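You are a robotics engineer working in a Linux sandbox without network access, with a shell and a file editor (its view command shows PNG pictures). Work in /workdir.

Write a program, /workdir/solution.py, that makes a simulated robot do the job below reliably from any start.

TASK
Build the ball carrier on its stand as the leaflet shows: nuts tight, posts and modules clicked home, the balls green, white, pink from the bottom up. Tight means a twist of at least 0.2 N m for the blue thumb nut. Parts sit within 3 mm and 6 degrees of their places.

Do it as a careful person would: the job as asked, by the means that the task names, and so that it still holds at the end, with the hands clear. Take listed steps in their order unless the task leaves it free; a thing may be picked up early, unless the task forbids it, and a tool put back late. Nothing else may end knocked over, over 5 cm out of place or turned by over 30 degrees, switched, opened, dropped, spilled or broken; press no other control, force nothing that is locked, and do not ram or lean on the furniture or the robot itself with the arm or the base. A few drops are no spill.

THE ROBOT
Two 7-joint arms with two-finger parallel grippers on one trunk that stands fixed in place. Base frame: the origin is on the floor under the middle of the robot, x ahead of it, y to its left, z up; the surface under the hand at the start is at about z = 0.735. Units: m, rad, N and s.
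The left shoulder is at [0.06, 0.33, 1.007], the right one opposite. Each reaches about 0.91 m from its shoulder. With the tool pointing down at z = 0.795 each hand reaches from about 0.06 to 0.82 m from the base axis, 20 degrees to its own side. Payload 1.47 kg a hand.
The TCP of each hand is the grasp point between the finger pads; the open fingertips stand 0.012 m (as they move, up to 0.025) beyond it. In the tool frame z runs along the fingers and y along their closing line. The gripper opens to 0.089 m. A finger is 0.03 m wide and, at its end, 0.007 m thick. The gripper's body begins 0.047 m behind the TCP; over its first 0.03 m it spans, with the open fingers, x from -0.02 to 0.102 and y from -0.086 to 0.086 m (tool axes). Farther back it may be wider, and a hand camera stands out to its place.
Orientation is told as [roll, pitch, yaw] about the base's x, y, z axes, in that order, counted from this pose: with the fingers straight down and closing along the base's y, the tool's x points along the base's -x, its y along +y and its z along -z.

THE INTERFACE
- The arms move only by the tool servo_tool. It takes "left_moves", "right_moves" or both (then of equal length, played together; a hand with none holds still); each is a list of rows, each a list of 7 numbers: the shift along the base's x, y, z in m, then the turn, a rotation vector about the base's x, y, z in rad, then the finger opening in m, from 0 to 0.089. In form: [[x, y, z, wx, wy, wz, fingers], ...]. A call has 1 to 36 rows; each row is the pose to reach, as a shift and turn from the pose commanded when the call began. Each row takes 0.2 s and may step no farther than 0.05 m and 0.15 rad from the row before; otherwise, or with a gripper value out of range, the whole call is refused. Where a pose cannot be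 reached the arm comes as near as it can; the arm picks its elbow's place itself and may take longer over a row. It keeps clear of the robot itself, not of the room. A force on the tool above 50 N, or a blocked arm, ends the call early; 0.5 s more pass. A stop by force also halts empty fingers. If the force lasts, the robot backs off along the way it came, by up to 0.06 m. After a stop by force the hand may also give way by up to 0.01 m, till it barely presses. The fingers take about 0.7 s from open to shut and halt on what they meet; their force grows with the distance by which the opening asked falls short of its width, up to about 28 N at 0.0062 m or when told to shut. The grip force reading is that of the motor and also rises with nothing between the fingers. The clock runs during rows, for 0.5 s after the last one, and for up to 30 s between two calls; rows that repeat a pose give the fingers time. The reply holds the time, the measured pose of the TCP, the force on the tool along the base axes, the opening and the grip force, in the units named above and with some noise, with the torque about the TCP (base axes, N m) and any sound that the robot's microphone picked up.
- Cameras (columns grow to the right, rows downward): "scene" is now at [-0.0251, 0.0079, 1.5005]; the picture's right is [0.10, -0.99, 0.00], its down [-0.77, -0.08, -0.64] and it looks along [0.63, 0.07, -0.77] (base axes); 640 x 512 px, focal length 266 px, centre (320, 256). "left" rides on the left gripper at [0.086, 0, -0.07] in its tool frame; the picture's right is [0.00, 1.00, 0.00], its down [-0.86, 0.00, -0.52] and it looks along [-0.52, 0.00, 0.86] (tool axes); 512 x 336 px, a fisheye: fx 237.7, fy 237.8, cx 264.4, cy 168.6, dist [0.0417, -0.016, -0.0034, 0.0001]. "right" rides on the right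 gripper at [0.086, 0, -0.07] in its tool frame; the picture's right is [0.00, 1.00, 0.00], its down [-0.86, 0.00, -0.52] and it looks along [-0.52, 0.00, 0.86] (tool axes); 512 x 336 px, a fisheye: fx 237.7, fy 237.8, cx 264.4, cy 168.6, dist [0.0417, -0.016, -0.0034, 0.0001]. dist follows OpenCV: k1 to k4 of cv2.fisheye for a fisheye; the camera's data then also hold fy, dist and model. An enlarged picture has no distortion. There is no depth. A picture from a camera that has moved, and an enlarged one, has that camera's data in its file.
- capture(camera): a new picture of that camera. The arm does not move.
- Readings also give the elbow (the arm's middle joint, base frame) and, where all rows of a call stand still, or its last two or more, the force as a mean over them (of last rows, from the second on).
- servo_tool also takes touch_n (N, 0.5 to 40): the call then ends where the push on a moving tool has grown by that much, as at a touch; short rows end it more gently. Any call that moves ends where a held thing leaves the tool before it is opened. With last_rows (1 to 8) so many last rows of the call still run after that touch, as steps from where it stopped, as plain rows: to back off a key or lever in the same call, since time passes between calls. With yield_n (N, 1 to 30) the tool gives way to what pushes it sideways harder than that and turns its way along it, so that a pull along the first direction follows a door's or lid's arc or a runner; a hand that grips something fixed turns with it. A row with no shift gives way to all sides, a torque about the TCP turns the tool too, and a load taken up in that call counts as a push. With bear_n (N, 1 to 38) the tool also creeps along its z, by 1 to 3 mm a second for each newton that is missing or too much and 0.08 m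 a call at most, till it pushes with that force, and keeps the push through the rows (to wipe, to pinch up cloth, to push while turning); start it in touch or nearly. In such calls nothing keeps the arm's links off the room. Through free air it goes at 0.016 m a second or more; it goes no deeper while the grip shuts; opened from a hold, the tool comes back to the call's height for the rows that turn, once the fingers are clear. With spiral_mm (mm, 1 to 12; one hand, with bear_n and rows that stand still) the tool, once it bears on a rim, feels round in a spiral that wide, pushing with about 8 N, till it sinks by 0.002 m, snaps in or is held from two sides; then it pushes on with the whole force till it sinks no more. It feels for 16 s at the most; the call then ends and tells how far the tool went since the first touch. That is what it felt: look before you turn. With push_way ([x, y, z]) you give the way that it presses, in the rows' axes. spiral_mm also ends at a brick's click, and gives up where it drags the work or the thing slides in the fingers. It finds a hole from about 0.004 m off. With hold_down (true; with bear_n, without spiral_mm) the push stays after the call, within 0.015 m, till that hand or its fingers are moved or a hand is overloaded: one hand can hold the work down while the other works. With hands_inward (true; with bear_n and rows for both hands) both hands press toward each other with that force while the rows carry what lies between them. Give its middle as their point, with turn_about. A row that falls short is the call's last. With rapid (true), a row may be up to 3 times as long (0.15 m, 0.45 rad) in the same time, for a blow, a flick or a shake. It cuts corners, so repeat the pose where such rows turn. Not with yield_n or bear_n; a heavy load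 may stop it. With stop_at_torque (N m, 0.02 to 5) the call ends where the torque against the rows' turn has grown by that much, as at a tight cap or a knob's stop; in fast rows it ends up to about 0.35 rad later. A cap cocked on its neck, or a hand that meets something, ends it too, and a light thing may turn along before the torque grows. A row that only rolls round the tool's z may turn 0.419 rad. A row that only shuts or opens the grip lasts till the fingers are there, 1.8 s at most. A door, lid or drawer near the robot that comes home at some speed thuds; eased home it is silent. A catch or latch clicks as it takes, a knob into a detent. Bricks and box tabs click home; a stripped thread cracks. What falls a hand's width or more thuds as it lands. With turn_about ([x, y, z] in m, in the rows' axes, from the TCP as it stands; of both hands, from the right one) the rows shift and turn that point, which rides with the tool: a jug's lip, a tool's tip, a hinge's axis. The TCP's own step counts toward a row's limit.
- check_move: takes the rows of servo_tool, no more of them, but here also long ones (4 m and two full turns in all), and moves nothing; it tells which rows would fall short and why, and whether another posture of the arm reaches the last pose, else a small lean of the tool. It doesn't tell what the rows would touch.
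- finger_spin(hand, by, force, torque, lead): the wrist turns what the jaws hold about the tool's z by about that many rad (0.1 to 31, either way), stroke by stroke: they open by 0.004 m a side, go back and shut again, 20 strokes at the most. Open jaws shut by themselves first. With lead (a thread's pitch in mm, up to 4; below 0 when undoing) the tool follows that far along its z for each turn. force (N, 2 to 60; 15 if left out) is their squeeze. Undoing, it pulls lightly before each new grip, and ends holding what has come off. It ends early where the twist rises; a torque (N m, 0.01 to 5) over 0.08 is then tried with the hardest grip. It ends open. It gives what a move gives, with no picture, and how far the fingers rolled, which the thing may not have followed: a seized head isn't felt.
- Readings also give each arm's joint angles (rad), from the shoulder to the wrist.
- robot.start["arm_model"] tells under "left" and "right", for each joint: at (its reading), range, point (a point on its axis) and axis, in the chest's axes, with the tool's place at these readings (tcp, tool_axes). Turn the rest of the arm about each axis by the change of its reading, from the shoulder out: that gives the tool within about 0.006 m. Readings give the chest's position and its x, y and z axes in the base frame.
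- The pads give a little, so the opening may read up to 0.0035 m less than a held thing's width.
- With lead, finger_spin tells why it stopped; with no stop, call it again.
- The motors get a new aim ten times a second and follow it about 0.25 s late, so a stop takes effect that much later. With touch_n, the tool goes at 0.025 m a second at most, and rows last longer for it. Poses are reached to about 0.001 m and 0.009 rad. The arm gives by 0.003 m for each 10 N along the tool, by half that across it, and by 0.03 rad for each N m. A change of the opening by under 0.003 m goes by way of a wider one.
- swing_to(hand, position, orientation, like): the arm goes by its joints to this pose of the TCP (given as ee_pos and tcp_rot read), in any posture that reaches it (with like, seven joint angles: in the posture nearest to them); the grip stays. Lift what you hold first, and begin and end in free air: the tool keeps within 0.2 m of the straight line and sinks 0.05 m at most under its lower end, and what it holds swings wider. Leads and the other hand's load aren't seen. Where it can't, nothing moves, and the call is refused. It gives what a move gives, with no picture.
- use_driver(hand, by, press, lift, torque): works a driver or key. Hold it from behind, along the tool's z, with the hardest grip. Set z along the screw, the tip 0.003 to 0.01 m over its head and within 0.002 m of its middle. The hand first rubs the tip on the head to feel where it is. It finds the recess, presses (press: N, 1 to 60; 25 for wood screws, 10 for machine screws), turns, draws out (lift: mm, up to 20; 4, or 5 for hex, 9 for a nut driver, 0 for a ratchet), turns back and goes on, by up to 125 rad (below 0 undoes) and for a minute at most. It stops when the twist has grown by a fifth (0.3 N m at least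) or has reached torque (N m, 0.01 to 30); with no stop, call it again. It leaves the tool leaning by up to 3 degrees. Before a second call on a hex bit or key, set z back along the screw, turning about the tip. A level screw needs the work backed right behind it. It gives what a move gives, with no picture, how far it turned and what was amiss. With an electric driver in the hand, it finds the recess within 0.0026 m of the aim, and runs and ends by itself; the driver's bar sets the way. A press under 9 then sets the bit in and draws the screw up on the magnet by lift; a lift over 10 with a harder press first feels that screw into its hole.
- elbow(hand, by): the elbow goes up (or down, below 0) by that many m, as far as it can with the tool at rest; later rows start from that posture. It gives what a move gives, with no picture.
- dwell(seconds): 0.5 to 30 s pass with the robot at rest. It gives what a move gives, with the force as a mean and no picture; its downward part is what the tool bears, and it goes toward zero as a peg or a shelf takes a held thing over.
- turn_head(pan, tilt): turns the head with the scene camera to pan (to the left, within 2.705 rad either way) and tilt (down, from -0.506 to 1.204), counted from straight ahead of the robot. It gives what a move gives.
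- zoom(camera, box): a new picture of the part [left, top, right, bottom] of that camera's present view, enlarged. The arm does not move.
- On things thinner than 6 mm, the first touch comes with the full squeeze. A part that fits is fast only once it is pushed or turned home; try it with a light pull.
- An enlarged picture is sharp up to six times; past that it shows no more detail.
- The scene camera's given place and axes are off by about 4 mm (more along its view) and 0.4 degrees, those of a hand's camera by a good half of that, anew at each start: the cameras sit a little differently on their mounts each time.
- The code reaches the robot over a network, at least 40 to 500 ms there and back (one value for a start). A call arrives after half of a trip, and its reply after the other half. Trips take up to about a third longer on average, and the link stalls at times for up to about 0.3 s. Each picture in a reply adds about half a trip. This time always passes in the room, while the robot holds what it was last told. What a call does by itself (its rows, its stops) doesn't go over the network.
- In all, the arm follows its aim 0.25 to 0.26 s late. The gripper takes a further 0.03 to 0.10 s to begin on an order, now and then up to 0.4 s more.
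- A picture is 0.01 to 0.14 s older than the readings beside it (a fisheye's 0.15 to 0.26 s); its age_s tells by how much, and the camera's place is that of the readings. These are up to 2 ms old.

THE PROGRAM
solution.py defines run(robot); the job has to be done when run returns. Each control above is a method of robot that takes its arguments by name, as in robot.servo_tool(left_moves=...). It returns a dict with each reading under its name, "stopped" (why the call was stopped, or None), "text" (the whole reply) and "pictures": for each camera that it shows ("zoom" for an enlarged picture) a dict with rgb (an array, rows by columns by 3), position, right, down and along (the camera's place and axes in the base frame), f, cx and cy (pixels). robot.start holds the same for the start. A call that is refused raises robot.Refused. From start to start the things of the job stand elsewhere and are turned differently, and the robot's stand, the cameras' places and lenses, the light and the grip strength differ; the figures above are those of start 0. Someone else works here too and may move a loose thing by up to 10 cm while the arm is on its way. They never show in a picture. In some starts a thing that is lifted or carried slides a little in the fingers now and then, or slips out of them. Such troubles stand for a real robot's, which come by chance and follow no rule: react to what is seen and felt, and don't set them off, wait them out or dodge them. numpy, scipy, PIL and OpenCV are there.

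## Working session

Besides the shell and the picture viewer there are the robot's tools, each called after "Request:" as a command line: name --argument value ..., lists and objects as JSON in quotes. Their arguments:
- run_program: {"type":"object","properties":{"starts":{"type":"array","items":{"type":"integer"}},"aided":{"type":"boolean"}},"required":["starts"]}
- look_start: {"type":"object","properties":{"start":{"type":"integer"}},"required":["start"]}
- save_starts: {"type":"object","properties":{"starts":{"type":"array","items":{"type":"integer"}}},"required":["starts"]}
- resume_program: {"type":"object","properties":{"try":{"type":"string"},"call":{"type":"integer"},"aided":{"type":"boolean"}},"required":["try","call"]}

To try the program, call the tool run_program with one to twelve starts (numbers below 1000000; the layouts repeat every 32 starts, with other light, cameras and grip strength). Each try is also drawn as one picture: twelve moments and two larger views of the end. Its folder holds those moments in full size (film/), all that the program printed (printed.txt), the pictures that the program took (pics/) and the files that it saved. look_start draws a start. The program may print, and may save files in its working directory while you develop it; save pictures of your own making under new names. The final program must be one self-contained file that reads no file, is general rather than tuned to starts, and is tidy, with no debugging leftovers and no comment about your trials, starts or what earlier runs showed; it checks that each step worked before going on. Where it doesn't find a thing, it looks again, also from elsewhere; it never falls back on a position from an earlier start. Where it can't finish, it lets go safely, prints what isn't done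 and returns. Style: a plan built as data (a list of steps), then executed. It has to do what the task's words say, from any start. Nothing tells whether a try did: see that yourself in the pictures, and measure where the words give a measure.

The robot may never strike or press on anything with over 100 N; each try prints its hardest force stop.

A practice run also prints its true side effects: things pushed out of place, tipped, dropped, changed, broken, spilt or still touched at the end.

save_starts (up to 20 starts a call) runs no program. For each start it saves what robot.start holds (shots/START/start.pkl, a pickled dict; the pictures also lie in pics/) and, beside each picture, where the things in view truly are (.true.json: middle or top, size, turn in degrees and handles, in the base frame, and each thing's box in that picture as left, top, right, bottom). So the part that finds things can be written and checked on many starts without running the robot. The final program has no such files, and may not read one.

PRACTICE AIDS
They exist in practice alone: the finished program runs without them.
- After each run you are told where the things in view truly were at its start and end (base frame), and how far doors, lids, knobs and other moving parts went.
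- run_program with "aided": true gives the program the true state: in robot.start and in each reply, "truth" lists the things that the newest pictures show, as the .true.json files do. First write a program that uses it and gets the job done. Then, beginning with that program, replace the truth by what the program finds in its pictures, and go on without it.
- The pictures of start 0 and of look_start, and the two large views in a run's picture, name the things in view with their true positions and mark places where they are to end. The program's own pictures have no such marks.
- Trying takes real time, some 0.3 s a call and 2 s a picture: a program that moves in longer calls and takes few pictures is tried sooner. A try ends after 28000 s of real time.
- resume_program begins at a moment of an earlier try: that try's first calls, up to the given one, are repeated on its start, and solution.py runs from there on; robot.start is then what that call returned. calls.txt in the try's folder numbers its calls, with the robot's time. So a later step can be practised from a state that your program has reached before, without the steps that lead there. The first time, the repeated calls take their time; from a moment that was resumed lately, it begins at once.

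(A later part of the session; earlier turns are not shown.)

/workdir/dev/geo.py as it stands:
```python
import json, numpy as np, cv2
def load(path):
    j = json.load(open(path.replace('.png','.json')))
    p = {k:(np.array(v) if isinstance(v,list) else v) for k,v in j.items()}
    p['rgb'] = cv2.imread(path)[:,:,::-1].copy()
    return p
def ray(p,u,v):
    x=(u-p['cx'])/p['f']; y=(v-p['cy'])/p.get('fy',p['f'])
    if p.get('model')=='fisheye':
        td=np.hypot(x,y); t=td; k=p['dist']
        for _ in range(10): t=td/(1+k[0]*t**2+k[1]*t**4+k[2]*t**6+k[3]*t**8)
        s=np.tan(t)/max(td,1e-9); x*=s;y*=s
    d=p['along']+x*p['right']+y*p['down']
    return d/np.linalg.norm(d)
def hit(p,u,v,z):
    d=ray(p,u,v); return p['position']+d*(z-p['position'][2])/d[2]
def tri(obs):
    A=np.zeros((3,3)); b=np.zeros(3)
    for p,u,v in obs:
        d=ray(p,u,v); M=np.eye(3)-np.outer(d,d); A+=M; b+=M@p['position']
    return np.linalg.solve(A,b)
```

```bash
cd /workdir && cat src/40_arm.py src/50_world.py
```

```text
# -------------------------------------------------------------------- arms

POINTING_DOWN = np.diag([-1.0, 1.0, -1.0])
CAMERA = pose([0.086, 0.0, -0.07], rotation=np.array(
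    [[0.0, -0.8557, -0.5174], [1.0, 0.0, 0.0], [0.0, -0.5174, 0.8557]]))
OPEN = 0.089
FINGER_HALF = 15                            # half a finger's width, mm
UPPER_ARM, FOREARM, FOREARM_RADIUS = 0.2977, 0.3512, 0.06
WRIST_BACK, WRIST_ASIDE = 0.247, 0.076      # the wrist's pivot, from the TCP
FOREARM_KINK = 0.2225                       # between the forearm and its rolling axis


def tip_reach(opening):
    """How far the fingertips stand beyond the TCP."""
    return float(np.interp(opening, [0.0, 0.014, 0.034, 0.054, 0.07, 0.089],
                           [0.0245, 0.0252, 0.0248, 0.0223, 0.0188, 0.0125]))


@lru_cache(maxsize=None)
def jaws_shape(opening_mm):
    """The two fingers with their knuckles, in the tool's frame."""
    jaw, tip = opening_mm / 2, tip_reach(opening_mm * MM) / MM
    knuckle = 54 + 0.72 * jaw
    return Shape([block("", (0, side * (jaw + thick / 2), tip - (near + far) / 2), (2 * FINGER_HALF, thick, far - near))
                  for thick, near, far in ((7.5, 0, 4), (10.5, 4, 8), (13, 8, 42)) for side in BOTH]
                 + [block("", (0, side * (jaw + knuckle) / 2, (tip - 128) / 2), (18, knuckle - jaw, tip + 52))
                    for side in BOTH])


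@lru_cache(maxsize=None)
def hand_shape(opening_mm):
    """The whole gripper with its camera and the wrist."""
    return Shape(jaws_shape(opening_mm).solids
                 + [block("", (0, 0, -62.5), (40, 104, 29), 4), block("", (-9, 0, -116), (92, 104, 78), 8),
                    block("", (92, 0, -81), (28, 28, 28)), block("", (65, 0, -108), (70, 26, 46)),
                    rod("", (0, 0, -222), 88, 134)])


def tool_axes(yaw, lean=(0, 0, 0)):
    """The axes of a tool that points down at this yaw and is then leant by a rotation vector."""
    return turn(lean) @ turn(UP * yaw) @ POINTING_DOWN


def yaw_and_lean(tool):
    axis = np.cross(-UP, tool[:3, 2])
    lean = unit(axis) * np.arctan2(length(axis), -tool[2, 2])
    return yaw_of(turn(-lean) @ tool[:3, :3] @ POINTING_DOWN), lean


def backed(tool, distance):
    """The tool drawn back along its own axis."""
    return moved(tool, -distance * tool[:3, 2])


def glide(start, end, step=0.04, angle=0.12):
    """Poses on the straight, shortest way from start (left out) to end."""
    shift, twist = end[:3, 3] - start[:3, 3], turn_between(start, end)
    count = int(max(length(shift) / step, length(twist) / angle)) + 1
    return [moved(start, shift * k / count, twist * k / count) for k in range(1, count + 1)]


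@dataclass
class Posture:
    elbow: np.ndarray
    wrist: np.ndarray
    slack: float        # how much farther the arm could stretch
    bend: float         # between forearm and tool; the wrist is singular at 0
    roll: float         # of the last joint; it ends just short of 0 and of a full turn

    def workable(self, slack=0.006, roll=0.2):
        return (self.slack > slack and self.slack < 0.47 and 0.22 < self.bend < 2.4
                and roll < self.roll < 2 * np.pi - roll)


class Arm:
    """One arm with its gripper and camera."""

    def __init__(self, link, side):
        self.link, self.side = link, side
        self.sign = 1 if side == "left" else -1
        self.shoulder = np.array([0.06, self.sign * 0.33, 1.007])
        self.aim = self.tool
        self.opening, self.parked = OPEN, False
        self.mount = np.eye(4)
        self.bench = View(link.robot.start["pictures"][side]).bench
        self.lens = link.robot.start["pictures"][side]

    def reading(self, name):
        return np.array(self.link.readings[f"{self.side}_{name}"])

    @property
    def tool(self):
        axes = Rotation.from_euler("xyz", self.reading("tcp_rot")).as_matrix() @ POINTING_DOWN
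        return pose(self.reading("ee_pos"), rotation=axes)

    @property
    def width(self):
        return float(self.reading("gripper_width"))

    def bearing(self, point):
        return np.arctan2(*(point - self.shoulder)[1::-1])

    def posture(self, tool):
        """How the arm stands, elbow up, with the tool at that pose."""
        axis = tool[:3, 2]
        forearm = unit(self.shoulder - tool[:3, 3]) * [1, 1, 0]
        for _ in range(4):
            aside = unit(forearm - axis * (forearm @ axis))
            wrist = tool[:3, 3] - WRIST_BACK * axis + WRIST_ASIDE * aside
            span = length(self.shoulder - wrist)
            inward = (self.shoulder - wrist) / span
            upward = unit(UP - inward * inward[2])
            rise = np.arccos(np.clip((span ** 2 + FOREARM ** 2 - UPPER_ARM ** 2) / (2 * span * FOREARM), -1, 1))
            forearm = inward * np.cos(rise + FOREARM_KINK) + upward * np.sin(rise + FOREARM_KINK)
        elbow = wrist + FOREARM * (inward * np.cos(rise) + upward * np.sin(rise))
        bend = np.arccos(np.clip(-forearm @ axis, -1, 1))
        if np.cross(forearm, axis) @ np.cross(inward, upward) > 0:
            bend = -bend
        roll = np.arctan2(aside @ tool[:3, 1], aside @ tool[:3, 0]) % (2 * np.pi)
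        return Posture(elbow, wrist, UPPER_ARM + FOREARM - span, bend, roll)

    def sweep(self, start, end, roll=None):
        """Poses from start (left out) to end that turn the wrist the way its end stops allow."""
        (yaw0, lean0), (yaw1, lean1) = yaw_and_lean(start), yaw_and_lean(end)
        roll = self.posture(start).roll if roll is None else roll
        expected = (self.posture(end).roll - roll + self.bearing(end[:3, 3]) - self.bearing(start[:3, 3]))
        twist = expected + wrap(yaw1 - yaw0 - expected)
        shift = end[:3, 3] - start[:3, 3]
        count = int(max(length(shift) / 0.035, (abs(twist) + length(lean1 - lean0)) / 0.13)) + 1
        return [pose(start[:3, 3] + shift * t, rotation=tool_axes(yaw0 + twist * t, lean0 + (lean1 - lean0) * t))
                for t in np.arange(1, count + 1) / count]

    @property
    def roll(self):
        return np.pi + self.sign * self.reading("joint angles")[6]

    def follow(self, poses, still=0, **options):
        """Lead the tool through the poses. Gives None, or why it stopped short."""
        poses = list(poses) + [poses[-1]] * still
        while poses:
            rows = []
            for target in poses[:36]:
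                twist = turn_between(self.aim, target)
                if rows and length(twist) > 2.9:
                    break
                rows.append([*map(float, target[:3, 3] - self.aim[:3, 3]), *map(float, twist), self.opening])
            reply = self.link.call("servo_tool", **{f"{self.side}_moves": rows}, **options)
            trouble = reply["stopped"] or ("out of reach" if "out of reach" in reply["text"] else None)
            self.aim = self.tool if trouble or "bear_n" in options else poses[len(rows) - 1]
            if trouble:
                return trouble
            poses = poses[len(rows):]
        return None

    def slide(self, target, step=0.03, still=0, **options):
        return self.follow(glide(self.aim, target, step), still, **options)

    def settle(self, target, within=0.6 * MM, lever=0.03, tries=5):
        """Nudge the tool till its readings say that it stands at the target."""
        for _ in range(tries):
            off = length(target[:2, 3] - self.tool[:2, 3]) + lever * length(turn_between(self.tool, target))
            if off < within and abs(target[2, 3] - self.tool[2, 3]) < 2 * within:
                break
            self.aim = self.tool
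            self.slide(target, still=2)
        self.aim = target

    def set_fingers(self, opening, rows=1):
        self.opening = float(np.clip(opening, 0.0, OPEN))
        return self.follow([self.aim] * rows)

    def look(self, points, border=8):
        """An enlarged view of the points through this arm's camera."""
        camera = self.tool @ CAMERA
        lens = dict(self.lens, position=camera[:3, 3], right=camera[:3, 0], down=camera[:3, 1], along=camera[:3, 2])
        pixels = View(lens, bench=self.bench).project(points)
        view = View(self.link.zoom(self.side, pixels, border, self.lens), self.mount, self.bench)
        view.tool = view.given @ inverse(CAMERA)
        view.jaws = [(jaws_shape(round(self.width / MM)), view.tool)]
        return view


class Link:
    """The robot's controls, with the newest readings and sounds."""

    def __init__(self, robot):
        self.robot = robot
        self.readings = robot.start

    def call(self, control, **arguments):
        reply = getattr(self.robot, control)(**arguments)
        if "left_ee_pos" in reply:
            self.readings = reply
        return reply

    def zoom(self, camera, pixels, border, lens):
        """An enlarged picture of the box round these pixels."""
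        size = np.array(lens["rgb"].shape[1::-1])
        middle = np.clip((pixels.min(0) + pixels.max(0)) / 2, 24, size - 24)
        half = np.maximum((pixels.max(0) - pixels.min(0)) / 2 + border, 40)
        box = [*np.maximum(middle - half, 0), *np.minimum(middle + half, size)]
        return self.call("zoom", camera=camera, box=[int(v) for v in box])["pictures"]["zoom"]
# ------------------------------------------------------- world and planning

LOOK_BACK = 0.07        # how far before a grasp the hand stops to look
LIFT = 0.03             # how far a part goes straight up before it travels
LET_GO = 0.007          # how much the jaws open to leave a part
MARGIN = 0.018          # what a travelling hand keeps from everything
CHEAP = 0.1             # costs that differ by less count as the same


class Trouble(Exception):
    """A move went wrong; it can be tried again after a fresh look round."""


@dataclass(eq=False)
class Thing:
    name: str
    frame: np.ndarray
    state: str = "loose"        # or "fixed", "held", "built"

    @property
    def shape(self):
        return SHAPES[self.name]

    @property
    def middle(self):
        return apply(self.frame, self.shape.middle)

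    @property
    def skin(self):
        return apply(self.frame, self.shape.skin)


class World:
    """What is known to stand on the bench."""

    def __init__(self):
        self.things = []

    def named(self, name, state=None):
        return [thing for thing in self.things if thing.name == name and state in (None, thing.state)]

    def one(self, name):
        return self.named(name)[0]

    def standing(self, *left_out):
        return [thing for thing in self.things if thing.state != "held" and thing not in left_out]

    def others(self, *left_out):
        return [(thing.shape, thing.frame) for thing in self.standing(*left_out)]

    def cloud(self, *left_out):
        return np.vstack([thing.skin for thing in self.standing(*left_out)])


@dataclass
class Grasp:
    tool: np.ndarray        # in the part's frame
    width: float
    kind: tuple             # grasps of one kind differ only by a symmetry of the part
    lean: float             # of the part in the hand, degrees
    cost: float


@lru_cache(maxsize=None)
def grasps_of(name):
    """All the ways to take a part, cheapest first."""
    result = []
    for rank, grip in enumerate(GRIPS[name]):
        for yaw, roll, lean in product(grip.yaws, grip.rolls, (0, -10, 10, -20, 20, -30, 30, -42, 42)):
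            axes = tool_axes(np.radians(yaw)) @ turn(np.radians([roll, 0, 0])) @ turn(np.radians([0, lean, 0]))
            slope, steep = abs(axes[2, 0]), -axes[2, 2]
            too_low = grip.floor - (grip.middle[2] - grip.depth * steep - FINGER_HALF * slope)
            aside = np.clip(too_low / max(slope, 1e-6), 0, 9) * (slope > 1e-6)
            depth = grip.depth - max(0, too_low - aside * slope) / steep
            shift = axes @ [aside * np.sign(axes[2, 0]), 0, depth - tip_reach(grip.width * MM) / MM]
            kind = (rank, yaw % (360 // FOLDS[name]) if name in FOLDS else 0, lean)
            result.append(Grasp(pose((grip.middle + shift) * MM, rotation=axes), grip.width * MM,
                                () if name.endswith("ball") else kind, lean,
                                0.4 * rank + (lean / 16) ** 2 + (roll / 22) ** 2))
    return sorted(result, key=lambda grasp: grasp.cost)


def clearance(arm, tool, opening, cloud, load=None, enough=0.02):
    """How far the hand, the forearm and a load (its shape and pose in the hand) keep from a cloud."""
    gap = hand_shape(round(opening / MM)).gap(tool, cloud, enough)
    if load:
        gap = load[0].gap(tool @ load[1], cloud, gap) if gap > 0 else gap
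    posture = arm.posture(tool)
    tall = cloud[cloud[:, 2] > posture.wrist[2] - 0.09] - posture.wrist
    forearm = unit(posture.elbow - posture.wrist)
    beside = tall - np.clip(tall @ forearm, 0, FOREARM)[:, None] * forearm
    return min(gap, length(beside).min(initial=1) - FOREARM_RADIUS)


def around(cloud, point):
    """The part of a cloud that a hand working at the point could meet."""
    return cloud[length(cloud[:, :2] - point[:2]) < 0.15 + 1.5 * (cloud[:, 2] - TABLE_Z)]


def strain(arm, tools):
    """A cost for how near the arm comes to its limits at these poses; infinite beyond them."""
    postures = [arm.posture(tool) for tool in tools]
    if not all(posture.workable() for posture in postures):
        return np.inf
    return max(max(0, 1 - posture.slack / 0.035) ** 2 * 3 + max(0, abs(posture.roll - np.pi) - 2.3) * 2
               + max(0, 0.45 - posture.bend) * 5 for posture in postures)


def crowding(gap):
    return (max(0, 6 * MM - gap) / (2.5 * MM)) ** 2


def pick_cost(arm, thing, grasp, cloud):
    """The cost of taking a thing in that way, and the opening with which to come down on it."""
    tool = thing.frame @ grasp.tool
    lifted = moved(tool, UP * LIFT)
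    cost = strain(arm, [tool, backed(tool, LOOK_BACK), lifted])
    if cost == np.inf or hand_shape(round(grasp.width / MM) + 5).gap(tool, thing.skin, MM) < 0:
        return np.inf, None
    best = np.inf, None
    for spare in (14 * MM, 8 * MM):
        opening = grasp.width + spare
        if clearance(arm, tool, opening, cloud, enough=2 * MM) > 1.2 * MM:
            gap = min(clearance(arm, at, opening, cloud, enough=6 * MM)
                      for at in (backed(tool, 5 * MM), backed(tool, 0.03), backed(tool, LOOK_BACK), lifted))
            if gap > 1.5 * MM:
                best = min(best, (cost + crowding(min(gap, spare / 2)), opening))
            if gap >= 6 * MM:
                break
    return best


def place_cost(arm, grasp, berth, cloud):
    """The cost of bringing a part, held in that way, down to a berth."""
    tool = berth.frame @ grasp.tool
    hover = moved(tool, UP * berth.hover)
    if berth.spun and grasp.lean:
        return np.inf
    cost = strain(arm, [tool, hover, backed(tool, LOOK_BACK)])
    opening = grasp.width + LET_GO
    if cost == np.inf or clearance(arm, tool, opening, cloud, enough=MM) < 0.5 * MM:
        return np.inf
    poses = [moved(tool, UP * 5 * MM), hover, backed(tool, 0.025), backed(tool, LOOK_BACK)]
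    poses += [moved(poses[0], rotation_vector=UP * yaw) for yaw in np.arange(1, 8 * berth.spun) * np.pi / 4]
    gap = min(clearance(arm, at, opening, cloud, enough=6 * MM) for at in poses)
    return cost + crowding(gap) if gap > MM else np.inf


@dataclass
class Berth:
    """Where a part is let go, and from how far above it comes down."""
    frame: np.ndarray
    hover: float = 0.03
    spun: bool = False


@dataclass
class Move:
    arm: Arm
    thing: Thing
    pick: Grasp
    opening: float
    place: Grasp
    cost: float


def best_move(arms, thing, berth, cloud, bound=np.inf):
    """The cheapest way for one hand to take a thing and, if a berth is given, bring it there."""
    best, places = None, {}
    round_thing = around(cloud, thing.middle)
    for pick, arm in product(grasps_of(thing.name), arms):
        if pick.cost + places.get((arm, pick.kind), [0])[0] >= bound - CHEAP:
            continue
        cost, opening = pick_cost(arm, thing, pick, round_thing)
        if pick.cost + cost < bound:
            if (arm, pick.kind) not in places:
                places[arm, pick.kind] = best_place(arm, thing.name, pick.kind, berth, cloud) if berth else (0, None)
            total = pick.cost + cost + places[arm, pick.kind][0]
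            if total < bound:
                best, bound = Move(arm, thing, pick, opening, places[arm, pick.kind][1], total), total
    return best


def best_place(arm, name, kind, berth, cloud):
    best, cloud = (np.inf, None), around(cloud, berth.frame[:3, 3])
    for grasp in grasps_of(name):
        if grasp.kind == kind and grasp.cost < best[0] - CHEAP:
            best = min(best, (grasp.cost + place_cost(arm, grasp, berth, cloud), grasp), key=lambda one: one[0])
    return best


def raised(arm, tool, height):
    """The tool lifted to at least that height, and drawn in as far as the arm's reach asks for."""
    tool = moved(tool, UP * max(0, height - tool[2, 3]))
    inward = unit((arm.shoulder - tool[:3, 3]) * [1, 1, 0])
    for _ in range(30):
        if arm.posture(tool).slack > 0.005:
            break
        tool = moved(tool, 0.01 * inward)
    return tool


def route(arm, start, goal, roll, opening, cloud, load=None):
    """Poses that lead up from start, across and down to goal as low as is safe, or None."""
    ends = [clearance(arm, end, opening, cloud, load, MARGIN) for end in (start, goal)]
    best, least = None, 0.6 * MARGIN
    for height in np.arange(min(start[2, 3], goal[2, 3]), 1.3, 0.035):
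        first, last = raised(arm, start, height), raised(arm, goal, height)
        legs = [glide(start, first, 0.02), arm.sweep(first, last, roll), glide(last, goal, 0.02)]
        spare = np.inf
        for leg, allowance in ((1, 0), (0, MARGIN - ends[0]), (2, MARGIN - ends[1])):
            for tool in legs[leg]:
                if spare < least or not arm.posture(tool).workable(0, -1):
                    spare = -np.inf
                    break
                spare = min(spare, clearance(arm, tool, opening, cloud, load, MARGIN) + allowance)
        if spare > least:
            best, least = legs[0] + [first] + legs[1] + [last] + legs[2], spare
        if least > 0.9 * MARGIN:
            break
    return best
```

```bash
cd /workdir && cat src/00*.py src/60_plan.py src/70_eyes.py dev/devlog.py dev/r_survey.py dev/common.py dev/build.sh
```

```text
# -------------------------------------------------------------------- plan

@dataclass(frozen=True)
class Step:
    """One part of the leaflet; measures are in mm."""
    part: str
    base: str           # the thing that it is aimed at
    place: tuple        # in the base's frame
    joint: str          # "rest", "click", "thread" or "fall"
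    entry: float        # how far above its place it first meets the carrier
    release: float = 0  # how far above its place it is let go


PLAN = [
    Step("chassis", "stand", (0, 0, 22), "rest", 9),
    *[Step("wheelset", "chassis", (x, 0, -10.5), "rest", 10) for x in AXLES_X],
    Step("deck", "chassis", (0, 0, 24), "rest", 22),
    *[Step("nut", "chassis", (x, 0, 34), "thread", 12) for x in STUDS_X],
    Step("headlamp", "deck", (-116, 0, 10), "click", 6),
    Step("motor", "deck", (110, 0, 10), "click", 6),
    Step("battery", "deck", (38, 0, 10), "click", 6),
    Step("receiver", "deck", (38, 0, 34), "click", 6),
    *[Step("post", "deck", (RACK_X + x, y, 10), "click", 9) for x, y in SQUARE],
    Step("teal frame", "deck", (RACK_X, 0, 80), "fall", 105, 45),
    Step("purple frame", "deck", (RACK_X, 0, 162), "rest", 23),
    Step("green ball", "deck", (RACK_X, 0, 10), "fall", 160, 149),
    Step("white ball", "deck", (RACK_X, 0, 62), "fall", 108, 97),
    Step("pink ball", "deck", (RACK_X, 0, 114), "fall", 56, 45),
    Step("cross", "deck", (RACK_X, 0, 172), "rest", 13),
]
# ------------------------------------------------------------------ looking

WORK_AREA = np.array([[0.24, -0.5], [0.92, 0.66]])
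FIXTURES = ("post holder", "ball tray", "wheel tray")
HOLDER_X = (-69, -23, 23, 69)
SURE = 0.55                                  # a search's score that leaves no doubt
PROPPED = (1, 1, 6 * MM, 0.04, 0.04, 1)      # the freedom of a thing that may lie on a tray


class Mover:
    """Takes the hands from place to place, one at a time and clear of all that is known."""

    def __init__(self, link, world):
        self.link, self.world = link, world
        self.arms = [Arm(link, side) for side in ("left", "right")]

    def travel(self, arm, goal, load=None):
        for other in self.arms:
            if other is not arm:
                self.park(other)
        arm.aim = arm.tool
        cloud = self.world.cloud() if self.world.things else np.zeros((0, 3))
        path = route(arm, arm.aim, goal, arm.roll, max(arm.opening, arm.width), cloud, load)
        if path is None:
            raise Trouble("no clear way for the hand")
        arm.parked = False
        stop = arm.follow(path, still=1)
        if stop and (stop != "out of reach" or length(arm.tool[:3, 3] - goal[:3, 3]) > 0.01):
            raise Trouble(stop)

    def park(self, arm):
        """Take an arm out of the way and out of the head's view, with its elbow up."""
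        if arm.parked:
            return
        arm.aim, yaw = arm.tool, arm.sign * 2.6
        goal = pose([0.27, arm.sign * 0.54, 1.08], rotation=tool_axes(yaw))
        cloud = self.world.cloud() if self.world.things else np.zeros((0, 3))
        arm.follow(route(arm, arm.aim, goal, arm.roll, arm.opening, cloud)
                   or glide(arm.aim, backed(arm.aim, LOOK_BACK)))
        if length(arm.tool[:3, 3] - goal[:3, 3]) > 0.1:
            raise Trouble("the hand did not get clear")
        if abs(arm.reading("joint angles")[2]) > 0.5:
            self.link.call("swing_to", hand=arm.side, position=list(goal[:3, 3]), orientation=[0, 0, yaw],
                           like=[-0.78, -0.6, 0, 2.25, 0, 1.5, -1.3])
        arm.parked = True

    def vantage(self, arms, point, distance, yaws=np.arange(0, 360, 30)):
        """A hand and its pose for a steep look at the point; the yaws count from the arm's bearing."""
        best, cloud = (np.inf, None, None), around(self.world.cloud(), point)
        ray = np.array([-0.375, 0, 0.927])
        for lean, yaw, arm in product((0, 20, -20, 40, -40), yaws, arms):
            axes = tool_axes(arm.bearing(point) + np.radians(yaw)) @ turn([0, np.radians(lean), 0])
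            tool = pose(point - axes @ (CAMERA[:3, 3] + distance * ray), rotation=axes)
            cost = (lean / 25) ** 2 + 10 * (1 + (axes @ ray)[2]) + strain(arm, [tool]) + 0.3 * arm.parked
            if cost < best[0] and clearance(arm, tool, OPEN, cloud) > MARGIN:
                best = cost, arm, tool
        return best[1:]


class Lookout:
    """Keeps the world up to date by the head's camera and the hands'."""

    def __init__(self, link, world, mover):
        self.link, self.world, self.mover = link, world, mover
        self.mount = np.eye(4)
        self.lens = self.view = None

    def overview(self):
        """The whole work area from the head, with the arms out of the way."""
        for arm in self.mover.arms:
            self.mover.park(arm)
        if self.lens is None:
            self.link.call("turn_head", pan=0.08, tilt=0.9)
            self.lens = self.link.call("capture", camera="scene")["pictures"]["scene"]
        corners = View(self.lens).project(np.array([[x, y, TABLE_Z] for x, y in product(*WORK_AREA.T)]))
        (left, top), (right, bottom) = corners.min(0).astype(int), corners.max(0).astype(int)
        width = int(0.56 * (right - left))
        top = (top + bottom) // 2 - int(0.45 * width)
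        tiles = [self.link.call("zoom", camera="scene", box=[int(x), int(top), int(x + width), int(top + 0.8 * width)])
                 for x in (left, right - width)]
        self.view = View(stitched(*(tile["pictures"]["zoom"] for tile in tiles)), self.mount)
        return self.view

    def peek(self, arms, point, distance, radius, **options):
        """A hand's view of a patch of the bench, or None if no hand gets there."""
        arm, tool = self.mover.vantage(arms, point, distance, **options)
        if arm is None:
            return None
        arm.opening = OPEN
        self.mover.travel(arm, tool)
        return arm.look(point + radius * np.array([[1, 0, 0], [-1, 0, 0], [0, 1, 0], [0, -1, 0]]))

    def spot(self, view, name, centre, half_spans, least=SURE, itself=None):
        """The pose of a thing of that name in a view, at a place that no other is known to fill."""
        known = self.world.standing(itself)
        for frame, score in search(view, name, centre, half_spans, self.world.others(itself)):
            body = apply(frame, SHAPES[name].skin[::5])
            if score > least and all(other.shape.gap(other.frame, body, MM) > -6 * MM and (
                    other.name != name or length(other.frame[:3, 3] - frame[:3, 3]) > 0.02) for other in known):
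                return frame
        return None

    def seek(self, name, itself=None):
        """The pose of a thing: looked for from the head, then by the hands all over the work area."""
        centre, half_spans = WORK_AREA.mean(0), np.ptp(WORK_AREA, axis=0) / 2
        frame = self.spot(self.view, name, centre, half_spans, SURE, itself)
        if frame is not None:
            return frame
        patches = [np.array([x, y, TABLE_Z]) for x in (0.72, 0.42) for y in (-0.27, 0.05, 0.4)]
        hint = self.spot(self.view, name, centre, half_spans, 0.35, itself)
        for patch in patches if hint is None else [hint[:3, 3], *patches]:
            view = self.peek(self.mover.arms, patch, 0.36, 0.22)
            frame = view and self.spot(view, name, patch, (0.22, 0.22), SURE, itself)
            if frame is not None:
                return frame
        raise Trouble(f"the {name} is nowhere to be seen")

    def survey(self):
        """Find the fixtures and all the parts, and set the cameras right."""
        world, view = self.world, self.overview()
        world.things.clear()
        world.things.append(Thing("stand", self.seek("stand"), "fixed"))
        for aside in (0.01, 0.8):
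            guess = pose(world.one("stand").frame[:3, 3] + [0.145, aside, 0])
            frame = locate(view, "leaflet", guess, 0.09, 0.15)[0]
            world.things.append(Thing("leaflet", locate(view, "leaflet", frame, 0.02, 0.04)[0], "fixed"))
        for name in FIXTURES:
            world.things.append(Thing(name, self.seek(name), "fixed"))
        world.things += [Thing("post", world.one("post holder").frame @ pose([x * MM, 0, 0.015])) for x in HOLDER_X]
        unseen = [step.part for step in PLAN if step.part != "post"] + ["gear"]
        for name in sorted(unseen, key=lambda name: name == "white ball"):
            frame = self.spot(view, name, WORK_AREA.mean(0), np.ptp(WORK_AREA, axis=0) / 2)
            if frame is not None:
                world.things.append(Thing(name, frame, "fixed" if name == "gear" else "loose"))
                unseen.remove(name)
        if "deck" in unseen:
            world.things.append(Thing("deck", self.seek("deck")))
            unseen.remove("deck")
        for arm in self.mover.arms[::-1]:
            self.calibrate_hand(arm)
        self.calibrate_head()
        for name in unseen:
            if name != "gear":
                world.things.append(Thing(name, self.seek(name)))

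    def calibrate_hand(self, arm):
        """Measure how a hand's camera sits, by looking at both ends of the deck from two sides."""
        deck = self.world.one("deck")
        for _ in range(3):
            views = [self.peek([arm], apply(deck.frame, [x, 0, 0.01]), 0.19, 0.085, yaws=yaws)
                     for x, yaws in ((-0.06, (90, 60)), (0.06, (90, 60)), (0.06, (270, 240)), (-0.06, (270, 240)))]
            views = [view for view in views if view]
            if len(views) > 2:
                others = self.world.others(deck)
                start = locate(views[0], "deck", deck.frame, 0.025, 0.05, others)[0]
                mount, frame, share = calibrate(views, deck.shape, start, others)
                log("calibrated", arm.side, len(views), share, mount[:3, 3] / MM, np.degrees(turn_between(np.eye(4), mount)), frame)
                if share > 0.6:
                    arm.mount = mount
                    return
            self.refresh()
        raise Trouble("a hand's camera could not be set right")

    def calibrate_head(self):
        """Correct the head's camera, and all that it found, by what the hands see of the fixtures."""
        eye, axes = self.view.eye, self.view.frame[:3, :3]
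        rows, offsets, measured = [], [], {}
        for thing in map(self.world.one, ("wheel tray", "stand", "post holder")):
            view = self.peek(self.mover.arms, thing.middle, 0.2 if thing.name == "stand" else 0.3, thing.shape.radius + 0.02)
            frame, share = locate(view, thing.name, thing.frame, 0.025, 0.04, self.world.others(thing)) if view else (None, 0)
            log("fixture", thing.name, share, frame, thing.frame)
            if share > 0.4:
                measured[thing] = frame
                for end in (thing.shape.low, thing.shape.high):
                    seen, true = apply(thing.frame, end), apply(frame, end)
                    for normal in np.linalg.svd([seen - eye])[2][1:]:
                        rows.append(np.hstack([normal @ axes, np.cross(seen - eye, normal) @ axes]))
                        offsets.append((true - seen) @ normal)
        if self.world.one("stand") not in measured:
            raise Trouble("the stand could not be measured")
        step = robust_step(np.array(rows), np.array(offsets), 0.1, 0.03, [4 * MM] * 3 + [0.007] * 3, np.zeros(6))
        change = self.view.frame @ pose(step[:3], rotation=turn(step[3:])) @ inverse(self.view.frame)
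        self.mount = self.mount @ pose(step[:3], rotation=turn(step[3:]))
        self.view.remount(self.mount)
        for thing in self.world.things:
            ray = apply(change, thing.middle) - self.view.eye
            shift = self.view.eye + ray * (thing.middle[2] - self.view.eye[2]) / ray[2] - thing.middle
            thing.frame = measured.get(thing, moved(thing.frame, shift, UP * yaw_of(change)))
        for post, x in zip(self.world.named("post"), HOLDER_X):
            post.frame = self.world.one("post holder").frame @ pose([x * MM, 0, 0.015])

    def refresh(self, lost=None):
        """Check from the head that the loose parts lie where they were; look for those that do not."""
        view = self.overview()
        for thing in self.world.things:
            if thing.state == "loose" and thing.name != "post" and thing is not lost:
                share = locate(view, thing.name, thing.frame, 5 * MM, 0.04, self.world.others(thing))[1]
                if share < 0.45:
                    frame = self.spot(view, thing.name, thing.middle, (0.16, 0.16), SURE, thing)
                    log("doubt", thing.name, share, thing.frame, frame)
                    thing.frame = thing.frame if frame is None else frame
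        if lost:
            lost.state = "held"
            lost.frame, lost.state = self.seek(lost.name, lost), "loose"

    def inspect(self, arm, thing):
        """Measure a loose thing from close by. Tells whether it is there."""
        view = arm.look(apply(thing.frame, thing.shape.hull), 22)
        others = self.world.others(thing)
        if thing.name == "post":
            frame, share = locate(view, "post", thing.frame, 4 * MM, 0, others, (1, 1, MM, 0.02, 0.02, 1e-5))
        else:
            found = search(view, thing.name, thing.middle, (thing.shape.radius + 0.02,) * 2, others, 2)
            frame, share = found[0] if found else (thing.frame, 0)
            if any(tray.shape.gap(tray.frame, apply(frame, thing.shape.skin), MM) < MM
                   for tray in map(self.world.one, FIXTURES)):
                frame, share = fit([view], thing.shape, frame, PROPPED if thing.name in FOLDS else PROPPED[:3] + (1e-5,) * 3, others)
        log("inspect", thing.name, share, frame, thing.frame)
        if share > 0.45:
            thing.frame = frame
        return share > 0.45
import pickle, time, base64, zlib
def _fmt(v):
    if isinstance(v,np.ndarray) and v.shape==(4,4):
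        rv=np.degrees(turn_between(pose(yaw=yaw_of(v)),v))
        return '[%.1f %.1f %.1f y%.1f%s]'%(*(v[:3,3]-[0,0,TABLE_Z])*1e3,np.degrees(yaw_of(v)),' t%.1f,%.1f'%tuple(rv[:2]) if length(rv)>0.05 else '')
    if isinstance(v,np.ndarray): return '('+' '.join('%.2f'%x for x in v.ravel())+')'
    if isinstance(v,float): return '%.2f'%v
    return str(v)
_L={'n':0,'t':0,'f':None,'t0':time.time()}
def log(*a):
    if _L['f'] is None: _L['f']=open('log.txt','w')
    _L['f'].write('%d t%.0f '%(_L['n'],_L['t'])+' '.join(map(_fmt,a))+'\n'); _L['f'].flush()
_call=Link.call
def _logged(self,control,**k):
    _L['n']+=1
    r=_call(self,control,**k)
    _L['t']=r.get('clock',_L['t'])
    keep=[l for l in r['text'].split('\n') if l.strip() and not l.startswith(('left_','right_','chest','head','clock','left joints','right joints'))]
    if keep and control not in ('zoom','capture'): log('   >',control,' / '.join(keep)[:400])
    if 'truth' in r: _L['truth']=r['truth']
    return r
Link.call=_logged
def run(robot):
    link=Link(robot); world=World(); mover=Mover(link,world); look=Lookout(link,world,mover)
    look.survey()
    look.refresh()
    for t in world.things: log(t.name,t.middle*1e3,np.degrees(yaw_of(t.frame)))
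    print('done',_L['n'],round(time.time()-_L['t0']))
import glob, pickle, sys, inspect
for f in sorted(glob.glob('/workdir/src/*.py')): exec(compile(open(f).read(),f,'exec'))
exec(open('/workdir/dev/models.py').read())
sys.path.insert(0,'/workdir/dev')
from orth import pack
np.set_printoptions(precision=2,suppress=True,linewidth=200)
def draw(view,shape,frame,others=(),scale=1.0,reach=1.5,im=None):
    if im is None: im=(255*(view.picture['rgb'][:,:,::-1]/255.)**0.75).astype(np.uint8)
    im=cv2.resize(im,None,fx=scale,fy=scale,interpolation=cv2.INTER_AREA if scale<1 else cv2.INTER_CUBIC)
    P,N,C=outline(view,shape,frame,others)
    if len(P):
        o,w=edge_offsets(view,P,N,C,reach*MM)
        for (u,v),oo,ww in zip((view.project(P)*scale-0.5),o,w):
            cv2.circle(im,(int(u*8),int(v*8)),8,(0,255,0) if ww>0.5 and abs(oo)<max(0.5*MM,view.pixel_size(P[0])) else (0,0,255),-1,cv2.LINE_AA,3)
    return im
def fitdims(views,builder,frame,names,freedom=LYING,reaches=(3,2,1.2,1,1),pitch=2.5,**init):
    d={k:v.default for k,v in inspect.signature(builder).parameters.items()}; d.update(init); d0=dict(d)
    frames=frame if isinstance(frame,list) else [frame]; groups=views if isinstance(frame,list) else [views]
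    for reach in reaches:
        sh=Shape(builder(**d),pitch); alts=[Shape(builder(**{**d,k:d[k]+1e-5}),pitch) for k in names]
        R=[];O=[];W=[]
        for gi,(vs,fr) in enumerate(zip(groups,frames)):
          for v in vs:
            P,N,C=outline(v,sh,fr)
            if not len(P): continue
            o,w=edge_offsets(v,P,N,C,reach*MM)
            cores=apply(fr,sh.edges[0]); rr=sh.edges[4]
            idx=np.array([np.argmin(length(cores+rr[:,None]*n-p)) for p,n in zip(P,N)])
            cols=[(dot((a.edges[0]-sh.edges[0])[idx]@fr[:3,:3].T,N)+(a.edges[4]-rr)[idx])/1e-8 if len(a.edges[0])==len(rr) else np.zeros(len(P)) for a in alts]
            Jp=np.zeros((len(P),6*len(frames))); Jp[:,6*gi:6*gi+6]=np.hstack([N,np.cross(P-fr[:3,3],N)])
            R.append(np.hstack([Jp,np.array(cols).T.reshape(len(P),-1)]));O.append(o);W.append(w)
        R,O,W=map(np.concatenate,(R,O,W))
        st=robust_step(R,O,W,max(reach/2,0.5)*MM,[*freedom]*len(frames)+[3*MM]*len(names),np.r_[np.zeros(6*len(frames)),[(d[k]-d0[k])*MM for k in names]])
        frames=[moved(fr,st[6*i:6*i+3],st[6*i+3:6*i+6]) for i,fr in enumerate(frames)]
        for k,s in zip(names,st[6*len(frames):]): d[k]+=s/MM
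    res=O-R@st; ok=(W>0.5)&(abs(res)<0.5*MM)
    print(builder.__name__,{k:round(float(d[k]),2) for k in names},'inl %.2f rms %.3f'%(ok.mean(),res[ok].std()/MM),[(f[:3,3]*1000,round(np.degrees(yaw_of(f)),1)) for f in frames])
    return Shape(builder(**d),pitch),(frames if isinstance(frame,list) else frames[0])
def show_mount(m): return m[:3,3]*1000, np.degrees(turn_between(np.eye(4),m))
#!/bin/bash
# usage: dev/build.sh [extra files]  -> solution.py
cd /workdir; out=solution.py; : > $out; first=1
for f in src/*.py "$@"; do [ $first = 1 ] || printf '\n\n' >> $out; first=0; cat $f >> $out; done
python -m py_compile $out && wc -l $outcat: 'src/00*.py': No such file or directory
```

```bash
cd /workdir && ls runs runs/010_* runs/010_start15/pics && cat runs/010_start15/log.txt && cat dev/t9.py dev/models.py dev/t8.py; cat runs/010_start15/calls.txt | head -50
```

```text
runs:
002_start1
003_start0
004_start0
005_start0
006_start0
007_start8
008_start0
008_start1
008_start18
008_start2
009_start11
009_start13
009_start14
009_start15
009_start17
009_start3
009_start4
009_start5
009_start50
009_start6
009_start7
009_start9
010_start11
010_start15

runs/010_start11:
calls.txt
film
film.png
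log.txt
pics
printed.txt
solution.py

runs/010_start15:
calls.txt
film
film.png
log.txt
pics
printed.txt
solution.py

runs/010_start15/pics:
000_left.json
000_left.png
000_right.json
000_right.png
000_scene.json
000_scene.png
007_scene.json
007_scene.png
008_zoom.json
008_zoom.png
009_zoom.json
009_zoom.png
012_zoom.json
012_zoom.png
014_zoom.json
014_zoom.png
018_zoom.json
018_zoom.png
020_zoom.json
020_zoom.png
026_zoom.json
026_zoom.png
028_zoom.json
028_zoom.png
032_zoom.json
032_zoom.png
034_zoom.json
034_zoom.png
037_zoom.json
037_zoom.png
039_zoom.json
039_zoom.png
045_zoom.json
045_zoom.png
048_zoom.json
048_zoom.png
050_zoom.json
050_zoom.png
056_zoom.json
056_zoom.png
059_zoom.json
059_zoom.png
061_zoom.json
061_zoom.png
064_zoom.json
064_zoom.png
16 t61 calibrated right 4 0.96 (-1.95 1.41 -0.77) (-0.05 -0.19 0.02) [514.5 -37.2 -0.0 y-83.0]
27 t91 calibrated left 4 0.97 (0.48 -0.16 -0.55) (-0.04 0.10 0.01) [513.3 -37.7 -0.0 y-83.0]
29 t99 fixture wheel tray 0.41 [705.7 383.0 -0.0 y90.0] [712.3 397.7 -0.0 y89.7]
31 t104 fixture stand 0.67 [672.3 109.0 0.0 y-89.9] [677.2 117.6 0.0 y-90.5]
35 t117 fixture post holder 0.71 [736.6 -190.0 0.0 y90.0] [732.9 -183.5 0.0 y89.4]
exec(open('/workdir/dev/common.py').read())
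from geo import load
R='/workdir/runs/010_start15/pics/'
fs=sorted(glob.glob(R+'*zoom.png'))
def mnt(t,r): return pose(np.array(t)*MM,rotation=turn(np.radians(r)))
ML=mnt((0.48,-0.16,-0.55),(-0.04,0.10,0.01)); MR=mnt((-1.95,1.41,-0.77),(-0.05,-0.19,0.02))
ims=[]
for f,m,side,n,p in ((fs[10],ML,'left','wheel tray',(705.7,383,90)),(fs[11],ML,'left','stand',(672.3,109,-89.9)),(fs[12],MR,'right','post holder',(736.6,-190,90))):
    v=View(load(f),m,View(load(R+f'000_{side}.png')).bench); fr=pose([p[0]*MM,p[1]*MM,0.735],np.radians(p[2]))
    ims.append(draw(v,SHAPES[n],fr,scale=1.2)); ims.append(cv2.resize(cv2.cvtColor((v.field('wood')*255).astype(np.uint8),cv2.COLOR_GRAY2BGR),None,fx=1.2,fy=1.2))
H=max(i.shape[0] for i in ims);W=max(i.shape[1] for i in ims); M=np.zeros((2*H,3*W,3),np.uint8)
for k,i in enumerate(ims): M[k%2*H:k%2*H+i.shape[0],k//2*W:k//2*W+i.shape[1]]=i
cv2.imwrite('/tmp/m.png',M)
S=(-1,1)
def deck(t=10,ds=5.5,dp=9.0,dn=9.2,hx=-116,hy=8,bx=38,by=16,mx=110,my=12,px=-20,ps=26,pd=6,ph=6.2,pr=1.5,L=260,W=54,WW=70,sx=70,sy=20):
    return [block('grey',(0,0,t/2),(L,W,t),4), block('grey',(px,0,t/2),(WW,WW,t),4)]+\
      [rod('dark',(x,s*sy,t),ds,0) for x in (-100,-90,-80,-70,-60,60,70,80,90) for s in S]+\
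      [rod('dark',(px+a*ps,b*ps,t),dp,0) for a in S for b in S]+[rod('dark',(s*sx,0,t),dn,0) for s in S]+\
      [rod('dark',(x,s*y,t+ph/2-1),pd,ph+2,rim=pr) for x,y in ((hx,hy),(bx,by),(mx,my)) for s in S]
def chassis(L=260,ry=23,rw=8,rh=24,bx=-136,bl=12,bw=54,bh=20,bz=12,br=2,fl=164,fx=0,ft=4,sx=70,st=46,sd=8,boss=14,bossh=22,h1x=-30,h1d=9,h2x=30,h2d=14,slot=110,sw=7,sz=14):
    out=[block('purple',(bx,0,bz),(bl,bw,bh),br,br), block('dark',(fx,0,ft/2),(fl,38,ft))]
    for s in S:
        out+=[block('dark',(0,s*ry,rh/2),(L,rw,rh)), rod('dark',(s*sx,0,bossh/2),boss,bossh), rod('not dark',(s*sx,0,(st+bossh)/2),sd,st-bossh,rim=0.8)]
    out+=[rod('not dark',(h1x,0,ft),h1d,0),rod('not dark',(h2x,0,ft),h2d,0)]
    return out
def stand(L=150,W=62,t=4,l=110,w=54,h=22,x1=-30,x2=30,d1=5,d2=10,ph=10,cx=0,sx=66,sy=20,sd=7):
    return [block('wood',(0,0,t/2),(L,W,t)),block('wood',(cx,0,h/2),(l,w,h)),rod('not wood',(x1,0,h+ph/2),d1,ph,rim=1),rod('not wood',(x2,0,h+ph/2),d2,ph,rim=1)]+[rod('not wood',(a*sx,b*sy,t+1),sd,0) for a in S for b in S]
def wheelset(D=55,w=12,w2=18,D2=50,y=49,sd=14,sl=34):
    return [rod('dark',(0,s*y,0),D,w,'y') for s in S]+[rod('dark',(0,s*y,0),D2,w2,'y') for s in S]+[rod('cream',(0,0,0),sd,sl,'y'),rod('',(0,0,0),6,100,'y')]
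def teal(D=64,d=54,t=10,p=26,ld=19,hd=13,c='teal'):
    return [rod(c,(0,0,t/2),D,t,bore=d)]+[rod(c,(a*p,b*p,t/2),ld,t,bore=hd) for a in S for b in S]
def purple(D=64,d=54,t=10,p=26,ld=18,hd=8.5): return teal(D,d,t,p,ld,hd,'purple')
def cross(p=26,t=6,w=17.5,hd=8.5,kd=20,kh=24,kr=2):
    return [rod('orange',(0,0,kh/2),kd,kh,rim=kr)]+[rod('orange',(a*p,b*p,t/2),w,t,bore=hd) for a in S for b in S]+[block('orange',(0,0,t/2),(p*2.828-9,w,t),degrees=UP*s*45) for s in S]
def battery(a=34,b=52,h=22,r=1.5,z0=6,a2=33,b2=51,py=12):
    return [block('yellow',(0,0,(h+z0)/2),(a,b,h-z0),r,r),block('yellow',(0,0,z0/2),(a2,b2,z0),1.5,0.5)]+[rod('yellow',(0,s*py,h+3),6,10,rim=2.5) for s in S]
def headlamp(a=22,b=30,h=30,r=2,z0=6,a2=21,b2=29,lz=18,ld=19,lx=-15,ll=8):
    return [block('red',(0,0,(h+z0)/2),(a,b,h-z0),r,r),block('red',(0,0,z0/2),(a2,b2,z0),1.5,0.5),rod('',(lx,0,lz),ld,ll,'x')]
def receiver(a=34,b=48,h=21,r=1.5,z0=6,a2=33,b2=47,wa=24,wb=16,wh=21,wy=0):
    return [block('pale',(0,0,(h+z0)/2),(a,b,h-z0),r,r),block('pale',(0,0,z0/2),(a2,b2,z0),1.5,0.5),block('teal',(0,wy,wh),(wa,wb,0))]
def nut(D=25.3,h=15,bd=12,bi=8.3):
    return [rod('blue',(0,0,h/2),D,h,rim=0.7),rod('brass',(0,0,h),bd,0)]
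def motor(z=22.5,D=24.4,gD=25,y0=-26,y1=7,y2=27,r0=39,r1=53,rD=23,c0=-30,cD=22,bw=20,bl=38,bh=6,by=0):
    return [rod('white',(0,(y0+y1)/2,z),D,y1-y0,'y'),rod('brass',(0,(y1+y2)/2,z),gD,y2-y1,'y'),rod('orange',(0,(r0+r1)/2,z),rD,r1-r0,'y',rim=0.5),rod('dark',(0,(c0+y0)/2,z),cD,y0-c0,'y'),block('dark',(0,by,bh/2),(bw,bl,bh),1,1),block('',(0,by,bh+3),(bw-4,bl-3,8)),rod('',(0,32,z),4,14,'y')]
def posts(p=46,z0=14,z1=84,z2=166,z3=189,d0=15,d1=12,d2=7,L=196,W=30):
    return [block('wood',(0,0,z0/2),(W,L,z0))]+[r for k in (-1.5,-.5,.5,1.5) for r in (rod('cream',(0,k*p,(z0+z1)/2),d0,z1-z0),rod('cream',(0,k*p,(z1+z2)/2),d1,z2-z1),rod('cream',(0,k*p,(z2+z3)/2),d2,z3-z2,rim=1.5))]
# offline planner check on true layouts
exec(open('/workdir/dev/t6.py').read().split("if __name__")[0])
STANDS={0:(611,105),1:(610,207),2:(574,109),3:(528,63),4:(619,160),5:(516,14),6:(672,55),7:(516,58),9:(567,119),11:(627,53),13:(571,152),14:(529,174),15:(677,118),17:(585,108),18:(523,108),8:(522,210)}
class FakeArm(Arm):
    def __init__(s,side): s.side=side; s.sign=1 if side=='left' else -1; s.shoulder=np.array([0.06,s.sign*0.33,1.007])
def layout(k):
    w=World(); c=np.array([*STANDS[k],735])*MM
    for n,d,yaw in (('stand',(0,0),-90),('post holder',(58,-300),90),('ball tray',(-10,-300),90),('wheel tray',(33,274),90),('gear',(-77,505),0),('leaflet',(148,10),0),('leaflet',(148,800),0)):
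        w.things.append(Thing(n,pose(c+np.array([*d,0])*MM,np.radians(yaw)),'fixed'))
    for x in (-69,-23,23,69): w.things.append(Thing('post',w.one('post holder').frame@pose([x*MM,0,0.015])))
    for n,ts in truth(k).items():
        for t in ts:
            if n not in SHAPES: continue
            yaw=np.radians(t['yaw']); p=np.array(t['centre'])-turn(UP*yaw)@SHAPES[n].middle; p[2]=max(0.735,p[2]) if n=='wheelset' or 'ball' in n else 0.735
            w.things.append(Thing(n,pose(p,yaw)))
    return w
if __name__=='__main__':
  arms=[FakeArm('left'),FakeArm('right')]
  for k in map(int,sys.argv[1].split(',')):
    w=layout(k); out=[]; T0=time.time()
    for st in PLAN:
        t0=time.time()
        target=w.one(st.base).frame@pose(np.array(st.place)*MM)
        berth=Berth(moved(target,UP*st.release*MM),(st.entry-st.release+14)*MM,st.joint=='thread')
        best=None
        for th in w.named(st.part,'loose'):
            best=best_move(arms,th,berth,w.cloud(th),best.cost if best else np.inf) or best
        if best is None:
            th=w.named(st.part,'loose')[0]; m=best_move(arms,th,None,w.cloud(th))
            pl=[best_place(a,grasps_of(th.name),berth,w.cloud(th))[0] for a in arms]
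            out.append('%s:NONE(pick %s place %.1f)'%(st.part[:6],m and '%.1f'%m.cost,min(pl)))
        else:
            th=best.thing; a=best.arm
            s=moved(th.frame@best.pick.tool,UP*LIFT); g=moved(berth.frame@best.place.tool,UP*berth.hover)
            r=route(a,s,g,None,best.pick.width,w.cloud(th),(th.shape,inverse(best.pick.tool)))
            out.append('%s:%s%d/%.1f%s'%(st.part[:6],a.side[0],best.pick.lean,best.cost,'' if r else ' NOROUTE'))
        th.frame=target; th.state='built'
        if time.time()-t0>6: out[-1]+='[%.0fs]'%(time.time()-t0)
    print(k,' '.join(out),'%.0fs'%(time.time()-T0),flush=True)
1 5.7 s servo_tool
2 11.4 s servo_tool
3 13.4 s swing_to
4 14.6 s turn_head
5 14.7 s capture
6 15.0 s zoom
7 15.3 s zoom
8 46.8 s servo_tool
9 47.0 s zoom
10 49.6 s servo_tool
11 49.8 s zoom
12 56.5 s servo_tool
13 58.3 s servo_tool
14 58.5 s zoom
15 61.1 s servo_tool
16 61.3 s zoom
17 68.0 s servo_tool
18 71.8 s swing_to
19 76.9 s servo_tool
20 77.1 s zoom
21 79.7 s servo_tool
22 79.8 s zoom
23 86.7 s servo_tool
24 88.6 s servo_tool
25 88.7 s zoom
26 91.3 s servo_tool
27 91.5 s zoom
28 99.0 s servo_tool
29 99.1 s zoom
30 103.8 s servo_tool
31 103.9 s zoom
32 109.6 s servo_tool
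33 112.1 s swing_to
34 117.2 s servo_tool
35 117.4 s zoom
36 124.4 s servo_tool
37 124.6 s zoom
38 130.0 s servo_tool
39 130.2 s zoom
40 138.1 s servo_tool
41 142.1 s swing_to
42 146.5 s servo_tool
43 146.7 s zoom
44 155.7 s servo_tool
45 155.9 s zoom
46 161.4 s servo_tool
47 161.6 s zoom
48 167.8 s servo_tool
49 168.0 s zoom
```

```bash
cd /workdir && ls shots shots/0 shots/0/pics && python -c "
import json,glob
f=sorted(glob.glob('shots/0/pics/*scene*.true.json'))[0]
for t in json.load(open(f)) if isinstance(json.load(open(f)),list) else json.load(open(f)).get('things',json.load(open(f))): print(t)
"; ls start0/pics
```

```text
shots:
0
1
10
11
12
13
14
15
16
17
18
19
2
3
4
5
6
7
8
9

shots/0:
pics
start.pkl

shots/0/pics:
000_left.json
000_left.png
000_left.true.json
000_right.json
000_right.png
000_right.true.json
000_scene.json
000_scene.png
000_scene.true.json
{'name': 'cart chassis', 'centre': [0.537, 0.263, 0.758], 'size': [0.272, 0.054, 0.046], 'yaw': -87.0, 'tilt': 0, 'foot_top_z': [0.735, 0.781], 'box': [226, 257, 305, 276]}
{'name': 'wheelset', 'centre': [0.432, 0.363, 0.763], 'size': [0.055, 0.116, 0.055], 'yaw': -1.0, 'tilt': 0, 'foot_top_z': [0.735, 0.79], 'box': [207, 276, 248, 296]}
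{'name': 'wheelset', 'centre': [0.661, 0.462, 0.765], 'size': [0.055, 0.116, 0.055], 'yaw': -41.0, 'tilt': 2, 'foot_top_z': [0.735, 0.795], 'box': [209, 221, 236, 247]}
{'name': 'cart deck', 'centre': [0.526, -0.042, 0.743], 'size': [0.26, 0.07, 0.016], 'yaw': -91.0, 'tilt': 0, 'foot_top_z': [0.735, 0.751], 'box': [314, 267, 390, 288]}
{'name': 'teal rack frame', 'centre': [0.427, 0.191, 0.74], 'size': [0.071, 0.071, 0.01], 'yaw': -108.0, 'tilt': 0, 'foot_top_z': [0.735, 0.745], 'box': [266, 284, 294, 308]}
{'name': 'purple rack frame', 'centre': [0.673, 0.235, 0.74], 'size': [0.07, 0.07, 0.01], 'yaw': 140.0, 'tilt': 0, 'foot_top_z': [0.735, 0.745], 'box': [270, 231, 293, 250]}
{'name': 'green cargo ball', 'centre': [0.791, -0.236, 0.761], 'size': [0.052, 0.052, 0.052], 'yaw': -53.0, 'tilt': 0, 'foot_top_z': [0.735, 0.787]}
{'name': 'white cargo ball', 'centre': [0.661, -0.023, 0.761], 'size': [0.052, 0.052, 0.052], 'yaw': 99.0, 'tilt': 0, 'foot_top_z': [0.735, 0.787], 'box': [341, 237, 355, 251]}
{'name': 'pink cargo ball', 'centre': [0.613, -0.305, 0.769], 'size': [0.052, 0.052, 0.052], 'yaw': 81.0, 'tilt': 0, 'foot_top_z': [0.743, 0.795], 'box': [420, 253, 436, 266]}
{'name': 'rack cross', 'centre': [0.534, 0.48, 0.747], 'size': [0.07, 0.07, 0.024], 'yaw': 64.0, 'tilt': 0, 'foot_top_z': [0.735, 0.759], 'box': [195, 254, 221, 274]}
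{'name': 'blue thumb nut', 'centre': [0.456, -0.105, 0.742], 'size': [0.026, 0.026, 0.015], 'yaw': 48.0, 'tilt': 0, 'foot_top_z': [0.735, 0.75], 'box': [366, 292, 374, 300]}
{'name': 'blue thumb nut', 'centre': [0.596, -0.012, 0.742], 'size': [0.026, 0.026, 0.015], 'yaw': 75.0, 'tilt': 0, 'foot_top_z': [0.735, 0.75], 'box': [340, 257, 348, 264]}
{'name': 'drive motor', 'centre': [0.508, -0.258, 0.752], 'size': [0.025, 0.083, 0.035], 'yaw': 173.0, 'tilt': 0, 'foot_top_z': [0.735, 0.77], 'box': [404, 279, 430, 291]}
{'name': 'battery block', 'centre': [0.434, -0.02, 0.75], 'size': [0.034, 0.052, 0.03], 'yaw': 115.0, 'tilt': 0, 'foot_top_z': [0.735, 0.765], 'box': [336, 289, 352, 309]}
{'name': 'receiver block', 'centre': [0.401, -0.091, 0.746], 'size': [0.034, 0.048, 0.022], 'yaw': -175.0, 'tilt': 0, 'foot_top_z': [0.735, 0.757], 'box': [358, 304, 375, 317]}
{'name': 'headlamp', 'centre': [0.436, -0.182, 0.75], 'size': [0.03, 0.03, 0.03], 'yaw': -156.0, 'tilt': 0, 'foot_top_z': [0.735, 0.765], 'box': [389, 296, 402, 310]}
000_left.json
000_left.png
000_right.json
000_right.png
000_scene.json
000_scene.png
```

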